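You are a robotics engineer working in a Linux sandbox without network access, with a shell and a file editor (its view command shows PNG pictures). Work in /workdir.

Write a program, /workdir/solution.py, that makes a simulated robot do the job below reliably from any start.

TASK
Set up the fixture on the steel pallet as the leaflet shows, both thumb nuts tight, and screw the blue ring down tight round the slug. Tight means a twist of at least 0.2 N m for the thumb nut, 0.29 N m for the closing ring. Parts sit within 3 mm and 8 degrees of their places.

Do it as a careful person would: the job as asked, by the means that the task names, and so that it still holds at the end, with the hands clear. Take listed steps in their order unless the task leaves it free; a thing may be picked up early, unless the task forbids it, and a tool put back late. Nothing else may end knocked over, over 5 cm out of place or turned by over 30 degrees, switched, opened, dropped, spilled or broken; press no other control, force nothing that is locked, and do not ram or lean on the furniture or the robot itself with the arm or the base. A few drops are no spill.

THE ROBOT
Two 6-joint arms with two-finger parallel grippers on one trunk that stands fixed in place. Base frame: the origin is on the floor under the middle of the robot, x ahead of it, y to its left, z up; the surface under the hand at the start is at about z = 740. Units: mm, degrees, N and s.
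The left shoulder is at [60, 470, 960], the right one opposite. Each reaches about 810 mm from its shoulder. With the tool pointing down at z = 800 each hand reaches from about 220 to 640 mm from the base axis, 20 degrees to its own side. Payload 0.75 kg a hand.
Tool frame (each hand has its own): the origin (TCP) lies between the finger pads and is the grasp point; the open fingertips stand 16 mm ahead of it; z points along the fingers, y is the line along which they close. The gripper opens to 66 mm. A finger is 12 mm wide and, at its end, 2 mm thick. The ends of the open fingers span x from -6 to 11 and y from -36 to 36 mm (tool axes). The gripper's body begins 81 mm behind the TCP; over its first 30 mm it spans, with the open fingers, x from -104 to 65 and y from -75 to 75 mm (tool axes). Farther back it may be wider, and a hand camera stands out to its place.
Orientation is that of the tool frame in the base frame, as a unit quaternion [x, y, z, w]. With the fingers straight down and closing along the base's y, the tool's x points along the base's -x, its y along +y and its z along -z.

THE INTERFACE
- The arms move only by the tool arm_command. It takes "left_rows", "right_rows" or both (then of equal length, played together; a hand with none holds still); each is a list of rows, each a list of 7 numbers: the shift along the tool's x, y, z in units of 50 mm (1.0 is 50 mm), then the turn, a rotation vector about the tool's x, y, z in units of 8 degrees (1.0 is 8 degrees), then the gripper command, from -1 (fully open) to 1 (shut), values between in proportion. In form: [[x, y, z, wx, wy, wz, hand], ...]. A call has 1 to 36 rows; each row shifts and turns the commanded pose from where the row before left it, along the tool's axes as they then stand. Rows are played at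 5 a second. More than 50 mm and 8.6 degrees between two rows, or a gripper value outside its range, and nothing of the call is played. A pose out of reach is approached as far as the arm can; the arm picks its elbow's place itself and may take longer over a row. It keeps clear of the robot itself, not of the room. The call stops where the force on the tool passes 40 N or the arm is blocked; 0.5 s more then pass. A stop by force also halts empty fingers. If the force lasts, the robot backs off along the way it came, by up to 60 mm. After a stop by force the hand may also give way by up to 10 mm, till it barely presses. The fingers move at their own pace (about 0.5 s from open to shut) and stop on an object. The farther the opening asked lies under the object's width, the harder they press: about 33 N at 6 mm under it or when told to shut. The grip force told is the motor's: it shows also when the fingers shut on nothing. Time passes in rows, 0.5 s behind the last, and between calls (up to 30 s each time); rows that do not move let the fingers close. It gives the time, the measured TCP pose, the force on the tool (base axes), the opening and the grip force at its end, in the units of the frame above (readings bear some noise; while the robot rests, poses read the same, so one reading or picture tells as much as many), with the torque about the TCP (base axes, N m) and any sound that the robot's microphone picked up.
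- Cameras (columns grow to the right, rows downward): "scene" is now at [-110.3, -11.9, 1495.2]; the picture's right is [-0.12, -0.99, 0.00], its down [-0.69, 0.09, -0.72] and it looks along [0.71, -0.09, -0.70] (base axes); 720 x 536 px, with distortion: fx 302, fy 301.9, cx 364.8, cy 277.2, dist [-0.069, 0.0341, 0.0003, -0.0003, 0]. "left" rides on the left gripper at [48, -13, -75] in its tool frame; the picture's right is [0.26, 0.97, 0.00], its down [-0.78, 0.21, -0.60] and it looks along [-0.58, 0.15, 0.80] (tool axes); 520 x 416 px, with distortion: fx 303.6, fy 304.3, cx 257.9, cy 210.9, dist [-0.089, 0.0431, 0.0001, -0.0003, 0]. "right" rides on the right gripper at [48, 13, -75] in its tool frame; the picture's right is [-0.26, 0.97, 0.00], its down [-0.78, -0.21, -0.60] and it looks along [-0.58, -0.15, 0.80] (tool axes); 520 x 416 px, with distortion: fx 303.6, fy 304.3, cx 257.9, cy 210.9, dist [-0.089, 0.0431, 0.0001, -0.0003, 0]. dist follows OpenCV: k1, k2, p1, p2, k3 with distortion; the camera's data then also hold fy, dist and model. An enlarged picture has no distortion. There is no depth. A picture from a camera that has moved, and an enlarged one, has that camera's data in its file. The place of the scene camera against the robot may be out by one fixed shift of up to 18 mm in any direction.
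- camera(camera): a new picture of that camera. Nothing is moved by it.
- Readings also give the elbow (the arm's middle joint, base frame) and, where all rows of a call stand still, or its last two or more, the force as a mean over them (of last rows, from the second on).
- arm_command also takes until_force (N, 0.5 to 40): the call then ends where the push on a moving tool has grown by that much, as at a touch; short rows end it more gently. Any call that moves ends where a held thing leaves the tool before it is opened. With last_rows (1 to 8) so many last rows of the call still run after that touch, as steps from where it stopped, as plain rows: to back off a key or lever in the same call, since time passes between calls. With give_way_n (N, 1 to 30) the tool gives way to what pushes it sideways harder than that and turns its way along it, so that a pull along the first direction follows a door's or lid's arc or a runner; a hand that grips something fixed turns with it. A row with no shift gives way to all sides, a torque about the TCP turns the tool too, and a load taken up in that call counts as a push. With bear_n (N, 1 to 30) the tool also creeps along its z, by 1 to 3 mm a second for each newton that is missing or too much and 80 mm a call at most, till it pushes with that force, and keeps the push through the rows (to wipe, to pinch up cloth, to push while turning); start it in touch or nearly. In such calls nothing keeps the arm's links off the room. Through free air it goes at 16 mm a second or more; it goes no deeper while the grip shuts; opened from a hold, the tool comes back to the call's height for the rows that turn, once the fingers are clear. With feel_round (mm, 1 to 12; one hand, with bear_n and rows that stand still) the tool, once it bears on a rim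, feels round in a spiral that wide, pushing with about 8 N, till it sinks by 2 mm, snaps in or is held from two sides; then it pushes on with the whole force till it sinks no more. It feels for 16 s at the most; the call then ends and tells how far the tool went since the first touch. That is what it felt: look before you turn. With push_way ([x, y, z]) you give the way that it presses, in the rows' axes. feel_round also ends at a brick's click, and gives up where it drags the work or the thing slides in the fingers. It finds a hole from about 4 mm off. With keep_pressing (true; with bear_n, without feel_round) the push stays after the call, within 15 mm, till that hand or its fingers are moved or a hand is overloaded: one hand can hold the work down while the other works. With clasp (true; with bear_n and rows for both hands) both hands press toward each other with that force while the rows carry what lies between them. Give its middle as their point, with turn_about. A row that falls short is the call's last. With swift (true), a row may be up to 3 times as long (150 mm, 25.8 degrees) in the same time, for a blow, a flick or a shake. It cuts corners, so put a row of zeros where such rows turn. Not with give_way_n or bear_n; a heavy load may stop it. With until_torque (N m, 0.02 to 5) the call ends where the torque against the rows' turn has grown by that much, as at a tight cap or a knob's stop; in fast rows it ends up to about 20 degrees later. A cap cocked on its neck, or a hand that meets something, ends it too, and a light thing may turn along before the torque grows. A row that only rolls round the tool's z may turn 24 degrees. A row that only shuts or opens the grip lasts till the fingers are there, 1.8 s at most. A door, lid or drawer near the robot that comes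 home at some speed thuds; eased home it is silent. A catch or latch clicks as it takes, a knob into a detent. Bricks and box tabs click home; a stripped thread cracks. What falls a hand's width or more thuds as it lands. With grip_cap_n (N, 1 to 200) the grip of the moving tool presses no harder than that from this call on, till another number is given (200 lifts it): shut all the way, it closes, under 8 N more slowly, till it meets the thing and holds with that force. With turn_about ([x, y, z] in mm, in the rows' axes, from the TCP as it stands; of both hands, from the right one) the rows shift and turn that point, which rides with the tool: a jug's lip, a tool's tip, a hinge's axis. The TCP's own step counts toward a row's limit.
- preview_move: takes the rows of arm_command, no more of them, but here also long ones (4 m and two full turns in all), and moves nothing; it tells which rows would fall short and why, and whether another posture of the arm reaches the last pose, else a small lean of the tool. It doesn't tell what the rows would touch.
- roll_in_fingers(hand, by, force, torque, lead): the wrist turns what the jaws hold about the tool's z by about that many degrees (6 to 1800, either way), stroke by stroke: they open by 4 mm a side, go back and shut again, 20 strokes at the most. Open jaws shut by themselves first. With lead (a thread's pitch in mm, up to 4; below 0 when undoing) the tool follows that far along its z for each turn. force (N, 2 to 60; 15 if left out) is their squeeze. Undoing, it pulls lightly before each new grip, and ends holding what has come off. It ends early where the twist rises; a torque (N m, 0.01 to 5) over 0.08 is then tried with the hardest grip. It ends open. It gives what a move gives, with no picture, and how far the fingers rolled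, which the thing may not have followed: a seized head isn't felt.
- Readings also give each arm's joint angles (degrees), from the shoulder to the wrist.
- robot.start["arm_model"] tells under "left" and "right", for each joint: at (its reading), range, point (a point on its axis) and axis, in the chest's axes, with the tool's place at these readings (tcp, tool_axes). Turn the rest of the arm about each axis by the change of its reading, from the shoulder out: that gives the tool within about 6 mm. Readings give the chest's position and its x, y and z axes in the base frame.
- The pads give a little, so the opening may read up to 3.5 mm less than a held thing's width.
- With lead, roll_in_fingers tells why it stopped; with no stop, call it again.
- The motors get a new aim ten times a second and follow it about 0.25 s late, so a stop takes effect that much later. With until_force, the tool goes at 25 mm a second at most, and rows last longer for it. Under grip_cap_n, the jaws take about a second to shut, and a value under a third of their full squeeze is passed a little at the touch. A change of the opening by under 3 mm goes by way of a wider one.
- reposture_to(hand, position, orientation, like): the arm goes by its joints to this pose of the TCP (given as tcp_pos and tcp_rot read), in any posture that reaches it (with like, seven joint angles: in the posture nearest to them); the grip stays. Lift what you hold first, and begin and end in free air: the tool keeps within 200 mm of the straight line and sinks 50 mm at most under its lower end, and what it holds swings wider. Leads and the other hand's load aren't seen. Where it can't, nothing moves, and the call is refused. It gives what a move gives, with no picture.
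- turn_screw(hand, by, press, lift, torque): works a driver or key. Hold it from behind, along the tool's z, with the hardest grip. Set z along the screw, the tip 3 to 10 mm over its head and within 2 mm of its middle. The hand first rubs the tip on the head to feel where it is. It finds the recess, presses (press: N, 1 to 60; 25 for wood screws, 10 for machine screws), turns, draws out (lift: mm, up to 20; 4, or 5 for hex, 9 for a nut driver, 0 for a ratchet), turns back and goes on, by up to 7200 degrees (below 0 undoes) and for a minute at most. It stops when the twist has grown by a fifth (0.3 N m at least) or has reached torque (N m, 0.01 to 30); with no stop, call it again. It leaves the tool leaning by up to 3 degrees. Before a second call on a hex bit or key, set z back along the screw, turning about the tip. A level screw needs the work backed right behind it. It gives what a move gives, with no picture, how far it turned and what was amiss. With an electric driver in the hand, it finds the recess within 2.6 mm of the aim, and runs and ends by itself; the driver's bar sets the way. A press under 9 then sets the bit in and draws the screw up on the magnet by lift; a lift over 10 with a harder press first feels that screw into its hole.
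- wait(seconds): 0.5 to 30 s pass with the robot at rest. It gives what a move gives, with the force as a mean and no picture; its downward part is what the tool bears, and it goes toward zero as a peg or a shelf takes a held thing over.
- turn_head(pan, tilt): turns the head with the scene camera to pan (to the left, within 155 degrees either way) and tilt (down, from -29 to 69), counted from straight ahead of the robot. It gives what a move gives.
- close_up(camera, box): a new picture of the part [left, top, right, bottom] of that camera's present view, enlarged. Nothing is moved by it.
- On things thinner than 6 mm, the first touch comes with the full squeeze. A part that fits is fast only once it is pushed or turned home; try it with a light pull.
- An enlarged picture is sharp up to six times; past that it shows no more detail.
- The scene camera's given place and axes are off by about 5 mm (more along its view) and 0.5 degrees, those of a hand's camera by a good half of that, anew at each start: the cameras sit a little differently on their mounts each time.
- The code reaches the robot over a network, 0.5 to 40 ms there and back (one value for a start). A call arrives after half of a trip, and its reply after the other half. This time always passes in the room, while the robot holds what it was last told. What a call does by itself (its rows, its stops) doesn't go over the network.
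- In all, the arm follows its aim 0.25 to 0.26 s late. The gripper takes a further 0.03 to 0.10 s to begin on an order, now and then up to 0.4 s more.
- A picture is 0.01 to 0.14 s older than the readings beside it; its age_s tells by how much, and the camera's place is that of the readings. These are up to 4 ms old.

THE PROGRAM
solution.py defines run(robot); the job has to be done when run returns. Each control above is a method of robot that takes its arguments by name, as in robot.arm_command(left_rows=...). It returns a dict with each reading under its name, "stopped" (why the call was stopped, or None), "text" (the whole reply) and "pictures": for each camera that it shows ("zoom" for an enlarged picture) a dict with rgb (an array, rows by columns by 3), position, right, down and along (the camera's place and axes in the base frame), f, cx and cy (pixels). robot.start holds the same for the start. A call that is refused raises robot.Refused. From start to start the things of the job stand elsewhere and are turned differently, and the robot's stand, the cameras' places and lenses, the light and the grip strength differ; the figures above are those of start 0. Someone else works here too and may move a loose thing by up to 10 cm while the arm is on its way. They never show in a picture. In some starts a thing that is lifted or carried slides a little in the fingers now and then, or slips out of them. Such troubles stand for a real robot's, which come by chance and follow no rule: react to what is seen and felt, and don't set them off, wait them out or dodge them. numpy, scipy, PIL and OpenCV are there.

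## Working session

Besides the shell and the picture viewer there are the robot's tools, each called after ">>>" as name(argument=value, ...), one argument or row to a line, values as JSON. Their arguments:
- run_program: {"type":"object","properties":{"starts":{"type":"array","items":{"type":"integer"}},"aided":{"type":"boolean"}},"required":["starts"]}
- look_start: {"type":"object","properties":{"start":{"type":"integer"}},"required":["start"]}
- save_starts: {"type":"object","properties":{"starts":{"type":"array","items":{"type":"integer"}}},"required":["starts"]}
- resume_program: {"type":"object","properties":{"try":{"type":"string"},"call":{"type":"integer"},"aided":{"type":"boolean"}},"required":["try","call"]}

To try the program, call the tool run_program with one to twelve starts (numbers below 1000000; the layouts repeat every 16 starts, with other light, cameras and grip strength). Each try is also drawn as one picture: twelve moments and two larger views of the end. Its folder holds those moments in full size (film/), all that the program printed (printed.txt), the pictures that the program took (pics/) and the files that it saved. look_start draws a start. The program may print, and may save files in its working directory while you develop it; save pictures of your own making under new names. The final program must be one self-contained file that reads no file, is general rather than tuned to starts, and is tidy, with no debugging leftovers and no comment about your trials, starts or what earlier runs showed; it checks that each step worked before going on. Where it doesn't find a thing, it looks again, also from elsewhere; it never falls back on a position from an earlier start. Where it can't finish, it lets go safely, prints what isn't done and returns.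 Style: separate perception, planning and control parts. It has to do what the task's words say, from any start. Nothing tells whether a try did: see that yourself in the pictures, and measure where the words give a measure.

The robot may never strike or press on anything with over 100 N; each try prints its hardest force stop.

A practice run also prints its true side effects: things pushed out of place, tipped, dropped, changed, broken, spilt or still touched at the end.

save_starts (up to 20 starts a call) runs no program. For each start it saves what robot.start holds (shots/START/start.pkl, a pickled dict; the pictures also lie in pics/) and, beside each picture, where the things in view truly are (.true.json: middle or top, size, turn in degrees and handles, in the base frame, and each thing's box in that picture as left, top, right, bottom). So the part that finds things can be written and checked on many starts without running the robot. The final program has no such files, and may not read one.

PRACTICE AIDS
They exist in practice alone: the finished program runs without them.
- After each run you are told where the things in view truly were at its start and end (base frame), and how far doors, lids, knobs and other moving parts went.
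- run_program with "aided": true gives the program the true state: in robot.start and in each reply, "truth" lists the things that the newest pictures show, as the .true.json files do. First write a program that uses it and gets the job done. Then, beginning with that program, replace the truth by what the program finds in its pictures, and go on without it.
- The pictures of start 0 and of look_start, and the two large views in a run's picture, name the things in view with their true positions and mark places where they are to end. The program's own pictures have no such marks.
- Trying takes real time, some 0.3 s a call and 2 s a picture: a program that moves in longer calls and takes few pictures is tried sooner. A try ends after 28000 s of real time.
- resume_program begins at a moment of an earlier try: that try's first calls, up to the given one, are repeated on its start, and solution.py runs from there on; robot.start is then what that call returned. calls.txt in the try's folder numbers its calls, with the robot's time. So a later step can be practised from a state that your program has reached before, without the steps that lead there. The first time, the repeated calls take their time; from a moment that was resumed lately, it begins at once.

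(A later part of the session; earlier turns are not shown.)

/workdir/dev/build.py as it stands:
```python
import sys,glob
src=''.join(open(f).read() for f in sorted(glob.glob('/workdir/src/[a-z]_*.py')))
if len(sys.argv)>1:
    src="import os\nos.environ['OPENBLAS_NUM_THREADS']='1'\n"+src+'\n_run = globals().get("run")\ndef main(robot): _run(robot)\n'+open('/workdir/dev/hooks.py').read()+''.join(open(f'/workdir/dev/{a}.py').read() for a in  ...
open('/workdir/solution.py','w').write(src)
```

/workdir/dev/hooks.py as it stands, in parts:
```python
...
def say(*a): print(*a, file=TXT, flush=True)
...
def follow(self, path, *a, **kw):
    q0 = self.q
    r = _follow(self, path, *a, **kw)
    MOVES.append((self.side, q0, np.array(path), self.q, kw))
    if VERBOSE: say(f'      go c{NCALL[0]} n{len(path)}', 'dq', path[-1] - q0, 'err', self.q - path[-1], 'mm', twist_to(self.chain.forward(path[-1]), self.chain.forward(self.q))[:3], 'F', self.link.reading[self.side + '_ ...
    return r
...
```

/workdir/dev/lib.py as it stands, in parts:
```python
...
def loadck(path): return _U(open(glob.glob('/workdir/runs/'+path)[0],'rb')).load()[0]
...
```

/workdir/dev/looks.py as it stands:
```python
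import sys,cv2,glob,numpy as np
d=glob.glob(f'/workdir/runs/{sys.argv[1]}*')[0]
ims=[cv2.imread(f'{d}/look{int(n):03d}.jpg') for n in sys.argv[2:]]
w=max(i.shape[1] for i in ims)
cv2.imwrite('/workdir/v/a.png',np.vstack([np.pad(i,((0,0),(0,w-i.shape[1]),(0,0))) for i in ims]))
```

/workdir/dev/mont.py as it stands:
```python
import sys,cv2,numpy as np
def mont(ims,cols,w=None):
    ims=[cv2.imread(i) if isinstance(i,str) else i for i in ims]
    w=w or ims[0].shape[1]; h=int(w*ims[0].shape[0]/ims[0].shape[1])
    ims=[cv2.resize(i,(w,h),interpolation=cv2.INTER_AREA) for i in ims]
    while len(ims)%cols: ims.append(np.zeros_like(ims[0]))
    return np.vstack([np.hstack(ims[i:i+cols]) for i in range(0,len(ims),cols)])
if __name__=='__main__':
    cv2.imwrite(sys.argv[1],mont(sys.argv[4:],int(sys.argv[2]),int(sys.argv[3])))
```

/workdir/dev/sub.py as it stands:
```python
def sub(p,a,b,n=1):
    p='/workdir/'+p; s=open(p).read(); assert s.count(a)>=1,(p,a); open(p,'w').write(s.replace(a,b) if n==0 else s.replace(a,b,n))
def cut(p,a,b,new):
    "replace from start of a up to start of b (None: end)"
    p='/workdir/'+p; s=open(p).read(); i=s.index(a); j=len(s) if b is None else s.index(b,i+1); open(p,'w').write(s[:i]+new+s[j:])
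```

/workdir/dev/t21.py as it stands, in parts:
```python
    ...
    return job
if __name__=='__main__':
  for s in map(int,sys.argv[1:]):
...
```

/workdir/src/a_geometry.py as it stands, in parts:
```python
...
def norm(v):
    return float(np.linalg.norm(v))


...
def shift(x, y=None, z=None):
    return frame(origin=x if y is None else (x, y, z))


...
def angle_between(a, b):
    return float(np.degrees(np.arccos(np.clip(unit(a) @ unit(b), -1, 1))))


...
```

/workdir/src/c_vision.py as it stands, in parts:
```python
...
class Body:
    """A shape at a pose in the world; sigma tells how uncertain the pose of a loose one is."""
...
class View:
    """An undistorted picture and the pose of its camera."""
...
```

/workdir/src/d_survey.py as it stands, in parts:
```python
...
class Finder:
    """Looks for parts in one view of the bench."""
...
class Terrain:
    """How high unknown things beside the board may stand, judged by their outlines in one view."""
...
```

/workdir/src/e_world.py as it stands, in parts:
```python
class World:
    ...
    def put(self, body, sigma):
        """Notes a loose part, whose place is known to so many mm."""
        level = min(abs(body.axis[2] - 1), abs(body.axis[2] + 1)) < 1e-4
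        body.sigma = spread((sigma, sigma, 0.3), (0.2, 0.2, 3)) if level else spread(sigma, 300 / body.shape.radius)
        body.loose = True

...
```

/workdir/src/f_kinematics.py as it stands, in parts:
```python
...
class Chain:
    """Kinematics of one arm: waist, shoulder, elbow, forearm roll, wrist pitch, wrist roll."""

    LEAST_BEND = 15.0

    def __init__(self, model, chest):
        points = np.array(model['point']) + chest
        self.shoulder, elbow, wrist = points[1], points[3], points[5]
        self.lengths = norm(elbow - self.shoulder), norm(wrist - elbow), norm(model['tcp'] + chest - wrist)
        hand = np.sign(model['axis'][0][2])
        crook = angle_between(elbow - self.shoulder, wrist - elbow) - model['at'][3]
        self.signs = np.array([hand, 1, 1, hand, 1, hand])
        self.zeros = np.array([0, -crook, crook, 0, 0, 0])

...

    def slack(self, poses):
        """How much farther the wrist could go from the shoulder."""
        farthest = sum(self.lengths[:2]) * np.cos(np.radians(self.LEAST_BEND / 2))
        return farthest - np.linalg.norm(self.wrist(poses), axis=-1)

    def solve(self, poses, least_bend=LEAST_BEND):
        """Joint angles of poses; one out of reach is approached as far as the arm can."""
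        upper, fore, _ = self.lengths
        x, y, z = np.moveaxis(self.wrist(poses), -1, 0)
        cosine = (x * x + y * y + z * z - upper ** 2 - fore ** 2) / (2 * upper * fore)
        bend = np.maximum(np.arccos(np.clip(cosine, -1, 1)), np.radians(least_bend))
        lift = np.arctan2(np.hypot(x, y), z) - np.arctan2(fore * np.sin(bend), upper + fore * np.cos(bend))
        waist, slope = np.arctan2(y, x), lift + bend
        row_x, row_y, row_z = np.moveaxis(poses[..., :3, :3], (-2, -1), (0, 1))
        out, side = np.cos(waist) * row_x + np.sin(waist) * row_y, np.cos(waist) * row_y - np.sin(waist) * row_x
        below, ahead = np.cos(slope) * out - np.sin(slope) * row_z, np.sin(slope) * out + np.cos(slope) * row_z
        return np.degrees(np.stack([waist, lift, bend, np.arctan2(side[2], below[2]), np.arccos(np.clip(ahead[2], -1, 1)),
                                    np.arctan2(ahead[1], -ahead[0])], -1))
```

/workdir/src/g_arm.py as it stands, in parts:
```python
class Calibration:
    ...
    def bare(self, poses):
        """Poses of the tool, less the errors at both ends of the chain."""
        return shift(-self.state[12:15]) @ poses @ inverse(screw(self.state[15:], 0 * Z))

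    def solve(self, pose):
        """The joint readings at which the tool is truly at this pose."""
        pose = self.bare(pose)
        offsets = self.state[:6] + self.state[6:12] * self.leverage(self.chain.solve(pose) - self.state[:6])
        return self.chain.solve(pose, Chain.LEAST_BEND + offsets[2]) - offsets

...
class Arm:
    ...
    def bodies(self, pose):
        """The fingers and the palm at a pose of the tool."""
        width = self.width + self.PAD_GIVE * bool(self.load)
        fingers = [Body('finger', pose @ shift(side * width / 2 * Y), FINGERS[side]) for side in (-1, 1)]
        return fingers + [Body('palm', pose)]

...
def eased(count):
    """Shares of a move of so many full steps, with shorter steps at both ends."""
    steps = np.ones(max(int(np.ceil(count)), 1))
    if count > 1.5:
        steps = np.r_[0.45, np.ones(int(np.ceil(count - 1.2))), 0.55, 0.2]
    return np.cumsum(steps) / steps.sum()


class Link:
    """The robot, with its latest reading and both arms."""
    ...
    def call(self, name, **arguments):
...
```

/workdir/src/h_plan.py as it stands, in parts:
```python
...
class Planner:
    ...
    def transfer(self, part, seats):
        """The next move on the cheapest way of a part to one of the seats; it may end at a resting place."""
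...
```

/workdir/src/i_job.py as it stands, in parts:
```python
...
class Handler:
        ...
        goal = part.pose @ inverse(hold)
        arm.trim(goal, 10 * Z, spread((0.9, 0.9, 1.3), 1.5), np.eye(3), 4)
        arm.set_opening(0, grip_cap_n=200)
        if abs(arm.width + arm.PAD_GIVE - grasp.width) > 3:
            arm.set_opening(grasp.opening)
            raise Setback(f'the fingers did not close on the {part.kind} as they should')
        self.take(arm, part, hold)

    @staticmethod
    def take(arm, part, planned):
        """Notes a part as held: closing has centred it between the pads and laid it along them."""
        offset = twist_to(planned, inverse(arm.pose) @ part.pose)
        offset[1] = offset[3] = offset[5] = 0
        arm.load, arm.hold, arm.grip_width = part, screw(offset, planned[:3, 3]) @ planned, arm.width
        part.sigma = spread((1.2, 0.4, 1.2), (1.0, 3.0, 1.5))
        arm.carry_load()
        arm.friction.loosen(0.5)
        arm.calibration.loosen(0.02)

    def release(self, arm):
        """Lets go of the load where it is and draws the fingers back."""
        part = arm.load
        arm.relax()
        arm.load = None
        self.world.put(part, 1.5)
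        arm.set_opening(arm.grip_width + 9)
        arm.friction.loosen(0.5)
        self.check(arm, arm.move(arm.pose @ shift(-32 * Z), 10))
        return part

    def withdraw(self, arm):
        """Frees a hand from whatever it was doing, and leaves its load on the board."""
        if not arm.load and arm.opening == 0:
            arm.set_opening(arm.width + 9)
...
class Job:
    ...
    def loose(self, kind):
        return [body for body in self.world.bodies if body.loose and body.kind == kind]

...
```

```bash
cd /workdir; cat > dev/e11.py <<'E'

def main(robot):
    link = Link(robot); arm = link.arms[1]
    home = np.array([0, 50, 50, 0, 60, 0.])
    arm.follow(list(arm.q + np.outer(eased(14), home - arm.q)))
    for twist, roll in ((0, 0), (17, 143)):
      for lift, bend in ((72, 20), (75, 15), (77, 15), (79, 15), (80, 15), (77, 20), (79, 20), (80, 25), (79, 30), (74, 12), (74, 9)):
        h = home + (0, 0, 0, twist, 0, roll); goal = np.array([0, lift, bend, twist, 70, roll])
        arm.follow(list(arm.q + np.outer(eased(8 + 12 * (abs(arm.q[5] - roll) > 20)), h - arm.q)))
        e0 = arm.q - h
        s = arm.follow(list(arm.q + np.outer(eased(8), goal - arm.q)))
        say(lift, bend, s, 'err', arm.q - goal, arm.force, 'home err', e0)
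        robot.wait(seconds=1.5); link.call('wait', seconds=0.5); say('        later', arm.q - goal, arm.force)
E
python3 dev/build.py e11
```

```text
(no output)
```

>>> run_program(
  starts=[2],
  aided=true,
)

```text
start 2: the program ran to its end; ended at 212 s after 89 calls; force stops 1, the hardest at 40 N; side effects: none; picture: runs/020_start2/film.png
truly, at the start (base frame, mm): dowel pin middle [347.0, -24.0, 778.0], turned 150.0 degrees; dowel pin middle [380.0, -202.0, 778.0], turned 134.0 degrees; riser plate middle [450.0, 164.0, 765.0], turned -78.0 degrees; chuck body middle [582.0, 219.0, 776.0], turned 178.0 degrees; soft jaw middle [450.0, -185.0, 777.0], turned -90.0 degrees; soft jaw middle [450.0, -260.0, 777.0], turned -90.0 degrees; slim aluminium slug middle [411.0, -353.0, 752.0], turned 0.0 degrees; thumb nut middle [333.0, -337.0, 748.0], turned -134.0 degrees; thumb nut middle [622.0, -308.0, 751.0], turned -49.0 degrees; closing ring middle [315.0, -172.0, 773.0], turned -107.0 degrees; steel pallet middle [450.0, -50.0, 792.0], turned -90.0 degrees; fixture kit board middle [460.0, -50.0, 759.0], turned -90.0 degrees; knurled collet nut middle [540.0, 330.0, 752.0], turned 90.0 degrees
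truly, at the end (base frame, mm): dowel pin middle [347.0, -24.0, 778.0], turned 150.0 degrees; dowel pin middle [380.0, -202.0, 778.0], turned 134.0 degrees; riser plate middle [450.0, 164.0, 765.0], turned -78.0 degrees; chuck body middle [582.0, 219.0, 776.0], turned 178.0 degrees; soft jaw middle [450.0, -185.0, 777.0], turned -90.0 degrees; soft jaw middle [450.0, -260.0, 777.0], turned -90.0 degrees; slim aluminium slug middle [411.0, -353.0, 752.0], turned 0.0 degrees; thumb nut middle [333.0, -337.0, 748.0], turned -134.0 degrees; thumb nut middle [622.0, -308.0, 751.0], turned -49.0 degrees; closing ring middle [315.0, -172.0, 773.0], turned -107.0 degrees; steel pallet middle [450.0, -50.0, 792.0], turned -90.0 degrees; fixture kit board middle [460.0, -50.0, 759.0], turned -90.0 degrees; fixture leaflet middle [767.0, -55.0, 873.0], turned -96.0 degrees; knurled collet nut middle [540.0, 330.0, 752.0], turned 90.0 degrees
real 136 cpu 1
```

```bash
cd /workdir; grep -v "CALL.*wait" runs/020_start2/log.txt | cut -c1-260
```

```text
72 20 None err [-0.07  0.98 -2.03  0.09  1.23 -0.1 ] [-7.1 -0.2 -0.7] home err [-0.01  0.58 -0.8  -0.08  0.18 -0.27]
        later [-0.05  1.   -2.14  0.02  1.3  -0.09] [-5.1 -0.3 -1.4]
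75 15 None err [-0.03  1.06 -2.32  0.    1.69 -0.08] [4.5 0.  0.1] home err [ 0.05 -0.    0.35 -0.11 -0.61  0.09]
        later [-0.02  1.09 -1.72 -0.1   1.04 -0.07] [7.  0.4 0.2]
77 15 None err [ 0.08 -1.42 -1.52 -0.08  1.23 -0.11] [-16.2   0.4   2.3] home err [-0.1  -0.57  1.06  0.12 -1.11 -0.08]
        later [ 0.07 -0.53 -0.86 -0.1   0.59 -0.08] [0.  0.3 1.3]
79 15 None err [-0.02 -1.57  1.49  0.08 -0.78 -0.19] [5.  0.2 1.4] home err [-0.05  1.7   0.27 -0.12 -0.61  0.1 ]
        later [ 0.02 -1.57  1.59  0.02 -0.78 -0.17] [ 2.7 -1.   1.6]
80 15 None err [-0.03 -4.3  -1.52 -0.21  0.92 -0.1 ] [-28.2  -0.1   3.7] home err [-0.01  0.83  0.2   0.18 -0.19  0.01]
        later [-0.02 -4.05 -2.64 -0.23  1.57 -0.07] [-14.3   0.3   6. ]
77 20 None err [-0.02  1.05 -0.91 -0.03  0.81 -0.32] [-3.6 -0.3  0.4] home err [ 0.01  3.67  0.3   0.03 -0.31  0.21]
        later [-0.02  1.04 -0.91 -0.03  0.82 -0.32] [ 0.2 -1.   0.9]
79 20 None err [-0.07 -0.39  0.55  0.03 -0.52 -0.16] [5.3 0.2 0.1] home err [ 0.03 -0.29  0.71  0.13 -0.56  0.31]
        later [-0.07 -0.46  0.86  0.03 -0.6  -0.16] [ 2.6 -1.3  1. ]
80 25 None err [ 0.   -0.8  -1.03  0.12  0.91 -0.18] [-8.8 -0.2  2.6] home err [ 0.02  0.28 -0.04  0.01  0.1   0.01]
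        later [-0.01 -0.84 -1.02  0.11  0.88 -0.19] [-8.6  0.2  2.9]
79 30 None err [ 0.04  0.75 -0.71  0.09  0.7  -0.1 ] [-8.4 -1.1  0.8] home err [ 0.08  0.72  0.78 -0.41 -0.6   0.42]
        later [ 0.07  0.73 -1.24  0.1   0.88 -0.09] [-8.1  0.7  0.7]
74 12 None err [-0.02  0.23  0.55  0.32  0.07 -0.22] [-7.2  0.6 -0.7] home err [ 0.03 -0.56  0.7  -0.11 -0.59 -0.02]
        later [-0.01  0.24 -0.21  0.32  0.32 -0.19] [-6.2  0.6 -1.1]
74 9 None err [-0.02 -1.71 -3.15  0.22  2.3  -0.32] [-14.9   0.4   4. ] home err [ 0.05 -0.47  0.29 -0.37 -0.42  0.4 ]
        later [-0.   -1.15  1.17  0.2   1.18 -0.29] [11.3 -0.5 -0.1]
72 20 None err [-0.01  0.77  1.27  0.18 -0.47 -0.09] [12.7 -0.7 -0.6] home err [ 0.05 -0.02  0.34 -0.28  1.01  0.22]
        later [-0.02  0.67  1.48  0.19 -0.57 -0.07] [11.  -0.3 -0.9]
75 15 None err [-0.1   1.33 -1.21 -0.22  0.81  0.33] [11.7  0.2 -1.5] home err [ 0.03 -0.69  0.19  0.18 -0.28 -0.26]
        later [-0.1   1.24 -0.81 -0.19  0.72  0.29] [10.3 -0.5 -1.3]
77 15 None err [ 0.12 -1.25 -1.1  -0.21  0.82  0.41] [-13.8  -0.6   2. ] home err [-0.04 -0.98  0.36  0.09 -0.5  -0.39]
        later [ 0.13 -1.16 -2.11 -0.24  1.34  0.58] [-10.3   0.2   1.2]
79 15 None err [-0.01 -2.61 -0.23 -0.09  0.33  0.13] [-19.3  -0.1   2. ] home err [-0.06  0.96  0.61  0.2  -0.57 -0.32]
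        later [ 0.   -2.61 -0.72 -0.11  0.54  0.12] [-19.1  -0.3   2.6]
80 15 None err [-0.07 -2.7  -0.01 -0.22  0.65  0.21] [-6.5  0.1  3.4] home err [-0.02  2.23 -0.02  0.02 -0.19  0.04]
        later [-0.02 -2.69  1.08 -0.2  -0.18  0.11] [-2.8  0.3  3. ]
77 20 None err [ 0.04  0.7  -0.42 -0.13  0.43  0.01] [-10.   -0.5   0.2] home err [-0.08  2.18  0.68  0.31 -0.61 -0.48]
        later [ 0.01  0.7  -1.11 -0.09  0.74  0.03] [-10.    1.2   0.7]
79 20 None err [ 0.   -0.8  -0.64 -0.19  0.51 -0.07] [-8.5  0.8  1.6] home err [-0.07 -0.1   0.35  0.33 -0.4  -0.19]
        later [-0.04 -0.79 -0.63 -0.21  0.52 -0.09] [-2.4  0.8  1.5]
80 25 None err [-0.11 -0.57  0.18  0.02 -0.1  -0.18] [-2.  -1.1  1.7] home err [ 0.03  0.6   0.31  0.1  -0.46  0.13]
        later [-0.11 -0.54  0.32 -0.   -0.27 -0.17] [2.5 0.6 1.8]
79 30 None err [-0.3  -1.52  0.77  0.59  0.43 -0.48] [-17.8  -0.8  12.2] home err [ 0.11  0.46  0.52  0.08 -0.17 -0.18]
        later [-0.26 -1.47  0.61  0.52  0.45 -0.61] [-16.5  -1.9  11.6]
74 12 None err [ 0.13  1.01  0.26 -0.31  0.2   0.52] [-5.  -0.6 -1.2] home err [ 0.41  1.38 -0.11 -0.69 -0.76  0.53]
        later [ 0.14  1.01 -0.4  -0.31  0.45  0.51] [-5.4 -0.4 -0.8]
74 9 None err [-0.02 -1.2  -1.02 -0.22  1.13  0.6 ] [-11.5   0.2  -0.1] home err [ 0.08 -0.98  0.26 -0.01 -0.51 -0.27]
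        later [-0.04 -0.92 -0.15 -0.3   1.    0.6 ] [-16.4   0.3  -0.4]
```

```bash
cd /workdir; python3 - <<'E'
import sys; sys.path.insert(0,'dev')
from sub import *
sub('src/f_kinematics.py',"""    LEAST_BEND = 15.0

""","")
cut('src/f_kinematics.py',"    def slack(self, poses):","        lift = np.arctan2",'''    @staticmethod
    def least_bend(wrist):
        """The elbow stays clear of its stretch, and bends more for a low wrist, as the shoulder nears its stop."""
        droop = np.degrees(np.arccos(wrist[..., 2] / np.linalg.norm(wrist, axis=-1)))
        return np.maximum(15.0, 1.7 * (droop - 75))

    def slack(self, poses):
        """How much farther the wrist could go from the shoulder."""
        wrist = self.wrist(poses)
        return sum(self.lengths[:2]) * np.cos(np.radians(self.least_bend(wrist) / 2)) - np.linalg.norm(wrist, axis=-1)

    def solve(self, poses, elbow_offset=0.0):
        """Joint angles of poses; one out of reach is approached as far as the arm can."""
        (upper, fore, _), wrist = self.lengths, self.wrist(poses)
        x, y, z = np.moveaxis(wrist, -1, 0)
        cosine = (x * x + y * y + z * z - upper ** 2 - fore ** 2) / (2 * upper * fore)
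        bend = np.maximum(np.arccos(np.clip(cosine, -1, 1)), np.radians(self.least_bend(wrist) + elbow_offset))
''')
sub('src/g_arm.py',"self.chain.solve(pose, Chain.LEAST_BEND + offsets[2])","self.chain.solve(pose, offsets[2])")
E
grep -n LEAST_BEND src/*.py
cat >> dev/lib.py <<'E'
def loadsurvey(run,n):
    f,c,pose,bs,tr=pickle.load(open(glob.glob(f'/workdir/runs/{run}/survey{n}.pkl')[0],'rb'))
    R=pose[:3,:3].T; rgb=cv2.imread(glob.glob(f'/workdir/runs/{run}/survey{n}_raw.jpg')[0])[...,::-1].copy()
    return View(dict(rgb=rgb,f=f,cx=c[0],cy=c[1],right=R[0],down=R[1],along=R[2],position=pose[:3,3])),bs,tr
def desc(plan):
    if plan.arm is None: return 'NONE'
    ln=lambda p: angle_between((p@plan.grasp.pose)[:3,2],-Z); sl=lambda p: plan.arm.chain.slack(plan.arm.calibration.bare(p@plan.grasp.pose))
    return f'{plan.arm.side} cost {plan.cost:.1f} lean {plan.grasp.lean} depth {plan.grasp.depth} tool {ln(plan.start):.0f},{ln(plan.end):.0f} slack {sl(plan.start):.0f},{sl(plan.end):.0f} seat {bool(plan.seat)} end {plan.end[:3,3]} {plan.end[:3,2]}'
E
cat > dev/t22.py <<'E'
from lib import *
j=loadck('019_start2/ck_nut_*.pkl'); w=j.world; P=j.handler.planner
view,bs,tr=loadsurvey('019_start2',2)
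nuts=j.loose('nut'); ps=[p for k,p,l in bs if k=='nut']
seats=j.groups[3]
for b in nuts: w.bodies.remove(b)
nut=Body('nut',[p for k,p,l in bs if k=='nut' and l][0]); w.bodies.append(nut); w.put(nut,1.5)
w.terrain=Terrain(Finder(view,w.board),w.bodies)
if __name__=='__main__':
  print(nut.middle,nut.axis,w.board.pose[:3,3])
  base=nut.pose
  for d in [(0,0,0),(2,0,0),(4,1,0),(0,0,1),(-1,0,0)]:
    nut.pose=shift(d)@base; t=time.time()
    print(d,desc(P.transfer(nut,seats[1:])),time.time()-t)
E
cd dev; python3 t22.py
```

```text
[ 617.49 -309.17  751.6 ] [0.64 0.28 0.71] [457.67 -49.68 758.  ]
(0, 0, 0) NONE 1.3290221691131592
(2, 0, 0) right cost 6.0 lean 48 depth 4 tool 13,48 slack 15,56 seat True end [448.63  12.45 806.  ] [-0.  0.  1.] 0.5295419692993164
(4, 1, 0) right cost 5.7 lean 48 depth 6.5 tool 13,48 slack 12,54 seat True end [448.63  12.45 806.  ] [-0.  0.  1.] 0.5106747150421143
(0, 0, 1) NONE 1.3091850280761719
(-1, 0, 0) NONE 1.267815351486206
```

```bash
cd /workdir; grep -B6 -A14 "SETBACK" runs/019_start14/log.txt | cut -c1-210;  echo; grep -B8 -A16 "SETBACK" runs/019_start1/log.txt | cut -c1-210
```

```text
   sink riser 0.8 [ 0.56 -0.83] [ 0.1 -1.2  0.2]
   look15 c99 t116 l d [-0.  -0.  -0.6 -0.   0.  -0. ] q0.67 pallet0.88 board0.90 riser0.87 pin0.51 pin0.63 0.9s
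   gauge -0.1 [ 0.58 -0.63] 0.1 0.87
CHECKPOINT chuck 99
PLAN chuck left cost 1.26 lean -27 depth 7 seat True [537.87  12.98 775.86] [-0.  0.  1.] [396.32  46.18 794.  ] [-0. -0.  1.]
   look16 c102 t120 l d [ 0.1 -0.3 -0.  -0.  -0.1 -0. ] q0.26 chuck0.25![40 42 -1]t0/0 0.5s
SETBACK the chuck is not where it was
SURVEY2 c110 4s pallet0.88 holder0.96 ring0.78 slug0.68 jaw0.88 nut0.75 chuck0.85 jaw0.85 nut0.74 missing []
PLAN chuck right cost 0.51 lean -15 depth 7 seat True [498.4  -28.71 775.91] [-0.  0.  1.] [396.19  46.26 794.  ] [-0. -0.  1.]
   look17 c113 t138 r d [-6.1 -4.1  2.   1.5  0.7  1.2] q0.84 chuck0.86 0.8s
   look18 c116 t141 r d [-0.9  0.2 -0.1 -0.   0.  -0. ] q0.82 chuck0.85 0.2s
   look19 c124 t150 r d [ 1.4  0.1  1.2  0.1  0.1 -0. ] q0.83 pallet0.95 riser0.94 chuck0.83 hold [-0.6  0.1 -0.2 -0.4 -1.4 -0.9] 0.5s
   look20 c128 t152 r d [ 0.1 -0.1  0.  -0.   0.  -0. ] q0.84 pallet0.94 chuck0.84 hold [ 0.1  0.   0.  -0.1  0.1 -0.1] 0.5s
   enter chuck miss 0.5 from 2.4 to -5.6 [0.08 0.6 ] [-2.2 -4.3 -3.5]
   sink chuck 3.1 [0.76 1.08] [-1.1 -2.4  4.3]
   sink chuck 2.7 [1.06 1.17] [-3.4 -4.7  6.5]
   sink chuck -0.8 [1.46 1.53] [ 0.5 -0.6 10.1]
   look21 c143 t171 r d [ 0.   0.1  0.1  0.  -0.   0. ] q0.81 pallet0.88 riser0.96 pin0.28 chuck0.86 0.6s
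   gauge -0.0 [0.66 0.99] 0.1 0.86
CHECKPOINT nut 143
PLAN nut right cost 0.31 lean -5 depth 6.5 seat True [ 348.72 -163.87  766.51] [ 0. -0.  1.] [396.38 -15.68 806.  ] [-0. -0.  1.]

   look48 c416 t560 r d [-0.2  0.1  0.   0.   0.   0. ] q0.74 pallet0.76 riser0.06 chuck0.83 jaw0.81 hold [ 0.   0.   0.   0.   0.1 -0. ] 0.7s
   enter jaw miss 0.5 from 4.0 to -6.2 [-0.27 -0.18] [ 3.8  6.7 -1.9]
   sink jaw -0.2 [0.   1.01] [ 1.3  4.3 10. ]
   look49 c425 t571 r d [ 0.2 -0.1  0.2  0.  -0.   0. ] q0.72 pallet0.80 riser0.00 chuck0.85 jaw0.60 0.7s
   gauge 2.3 [ 0.2  -0.03] 1.3 0.62
PLAN jaw left cost 2.19 lean -20 depth 7 seat True [443.89  -5.5  827.29] [-0.01  0.02  1.  ] [453.88  -5.64 806.  ] [-0. -0.  1.]
   look50 c429 t584 l d [-0.3 -0.   0.1  0.   0.   0.1] q0.82 pallet0.88 riser0.79 chuck0.85 jaw0.59 0.8s
   look51 c432 t588 l d [-0.  -0.1  0.1 -0.   0.   0. ] q0.79 pallet0.91 chuck0.85 jaw0.44![-17   0   1]t9/0 0.5s
SETBACK the fingers did not close on the jaw as they should
SURVEY2 c446 3s pallet0.94 holder0.97 ring0.74 jaw0.88 jaw0.62 slug0.74 missing []
PLAN jaw right cost 2.19 lean -20 depth 7 seat True [ 454.52 -141.18  776.56] [-0.01 -0.    1.  ] [453.94  -5.7  806.  ] [-0. -0.  1.]
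   look52 c449 t611 r d [-1.  -0.3  0.5  0.1  0.1 -0.1] q0.74 jaw0.88 0.4s
   look53 c452 t614 r d [-0.1  0.1 -0.5 -0.   0.   0. ] q0.78 jaw0.91 0.3s
   look54 c458 t621 r d [ 0.4 -0.1 -0.6 -0.  -0.1  0. ] q0.79 pallet0.94 chuck0.85 jaw0.59 jaw0.84 hold [-0.5 -0.1  0.4  0.4 -0.2  0.3] 1.0s
   look55 c462 t623 r d [ 0.  -0.1 -0.1 -0.  -0.  -0. ] q0.82 pallet0.97 riser0.65 chuck0.84 jaw0.62 jaw0.85![ 1  0 -2]t1/1 hold [ 0.1 -0.  -0.  -0.   0.3 -0.2] 0.8s
   enter jaw miss 1.0 from 4.4 to -5.9 [ 0.6  -0.58] [ 0.5  0.9 -0.4]
   sink jaw 0.9 [ 1.19 -0.3 ] [-0.4  0.   1.1]
   look56 c475 t638 r d [ 0.2  0.2 -0.3  0.1  0.1 -0. ] q0.76 pallet0.95 riser0.56 chuck0.76 jaw0.36 jaw0.54 0.9s
   gauge -0.7 [ 0.05 -0.06] 0.2 0.71
CHECKPOINT slug 475
PLAN slug right cost 9.65 lean 90 depth 7 seat False [280.26  29.43 752.7 ] [-1.    0.01 -0.01] [ 348.86 -100.64  770.5 ] [ 0.5  -0.86 -0.  ]
   look57 c478 t644 r d [ 0.5 -0.1  0.4 -0.  -0.1  0.1] q0.78 slug0.89 0.4s
   look58 c481 t648 r d [ 0.1 -0.2 -0.2 -0.   0.  -0. ] q0.81 slug0.93 0.2s
   look59 c487 t657 r d [-0.1  0.3  0.6  0.   0.   0.1] q0.76 slug0.84 hold [-0.2 -1.4  0.9  0.   0.4  1.6] 0.5s
PLAN slug right cost 4.06 lean -42 depth 7 seat True [ 363.65 -125.17  770.5 ] [-0.5   0.86  0.  ] [453.96  -5.82 806.  ] [-0. -0.  1.]
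```

```bash
cd /workdir; python3 dev/looks.py 019_start1 49 50 51; python3 - <<'E'
import pickle
d=pickle.load(open('/workdir/runs/019_start1/log.pkl','rb'))
print([(n,t['centre'],t['tilt']) for n,t in d['truth'] if 'jaw' in t['name'] and t['centre'][2]>800 and 420<n<450])
E
grep -h "gauge" -B3 runs/019_start{1,10,14}/log.txt runs/017_start{0,3}/log.txt | grep -A2 -E "sink (jaw|slug)" | grep -E "sink|gauge" | cut -c1-80 | tr '\n' '|' | sed 's/   / /g'
```

```text
[(421, [440.0, 1.0, 825.0], 0), (422, [440.0, 1.0, 825.0], 0), (423, [440.0, 1.0, 825.0], 0), (424, [440.0, 1.0, 825.0], 0), (425, [440.0, 1.0, 825.0], 0), (426, [440.0, 1.0, 825.0], 0), (427, [440.0, 1.0, 825.0], 0), (428, [440.0, 1.0, 825.0], 0), (429, [440.0, 1.0, 825.0], 0), (430, [440.0, 1.0, 825.0], 0), (431, [440.0, 1.0, 825.0], 0), (432, [440.0, 1.0, 825.0], 0), (433, [440.0, 1.0, 825.0], 0), (434, [440.0, 1.0, 825.0], 0), (435, [440.0, 1.0, 825.0], 0), (436, [440.0, 1.0, 825.0], 0), (437, [440.0, 0.0, 825.0], 0), (438, [440.0, 0.0, 825.0], 0), (439, [440.0, 0.0, 825.0], 0), (440, [440.0, 0.0, 825.0], 0), (441, [440.0, 0.0, 825.0], 0), (442, [440.0, 0.0, 825.0], 0), (443, [440.0, 0.0, 825.0], 0), (444, [440.0, 0.0, 825.0], 0), (445, [440.0, 0.0, 825.0], 0), (446, [440.0, 0.0, 825.0], 0), (447, [440.0, 0.0, 825.0], 0), (448, [440.0, 0.0, 825.0], 0), (449, [440.0, 0.0, 825.0], 0)]
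 sink jaw -0.2 [0. 1.01] [ 1.3  4.3 10. ]| gauge 2.3 [ 0.2  -0.03] 1.3 0.62| sink jaw 0.9 [ 1.19 -0.3 ] [-0.4  0. 1.1]| gauge -0.7 [ 0.05 -0.06] 0.2 0.71| sink slug 0.2 [0.46 0.19] [-2.  -0.7  4.6]| gauge 0.4 [0.17 0.11] 0.5 0.77| sink jaw -0.8 [0.66 0.02] [-2.7 -2.6  3.7]| gauge -1.3 [1.2  0.07] 0.2 0.83| sink jaw 2.2 [ 2.98 -0.68] [5.4 5.5 2.1]| sink jaw -1.1 [ 3.13 -0.41] [-2.8 -3.3  9.8]| gauge -1.7 [ 2.97 -0.73] 0.7 0.90| sink slug -0.1 [ 0.64 -0.46] [-0.1 -0.6  5.6]| gauge 0.2 [ 0.66 -1.19] 0.6 0.80| sink jaw -0.4 [1.23 0.61] [ 0.9 -0.9  7.9]| gauge -0.6 [1.09 0.98] 0.4 0.71| sink jaw 6.1 [0.15 1.77] [-1.4  1.  -4. ]| gauge -0.1 [-0.08  1.13] 0.4 0.77| sink slug 0.4 [ 0.53 -0.27] [-1.7  2.2  6.7]| gauge 0.8 [ 0.37 -0.02] 0.1 0.72| sink jaw -1.0 [ 0.41 -0.06] [2.1 0.4 6.8]| gauge -1.0 [ 0.46 -0.36] 0.7 0.75| sink jaw 11.4 [-0.46 -1.36] [-2.9 -3.3 -2. ]| gauge -0.6 [-0.17 -0.85] 1.2 0.76| sink slug -1.4 [0.76 0.41] [ 0.8  1.  12.5]| gauge 0.2 [ 0.89 -0.  ] 0.7 0.80| sink jaw 1.3 [0.67 0.65] [-0.8 -2.2  3.5]| gauge -0.5 [0.88 0.81] 1.2 0.81| sink jaw 11.0 [ 0.29 -0.35] [-5.9  6.7 -1.2]| gauge -0.9 [ 0.47 -0.51] 0.7 0.77| sink slug 0.1 [ 1.08 -0.46] [-0.8  0.1  6.9]| gauge 0.6 [ 1.3  -0.44] 0.2 0.75|
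```

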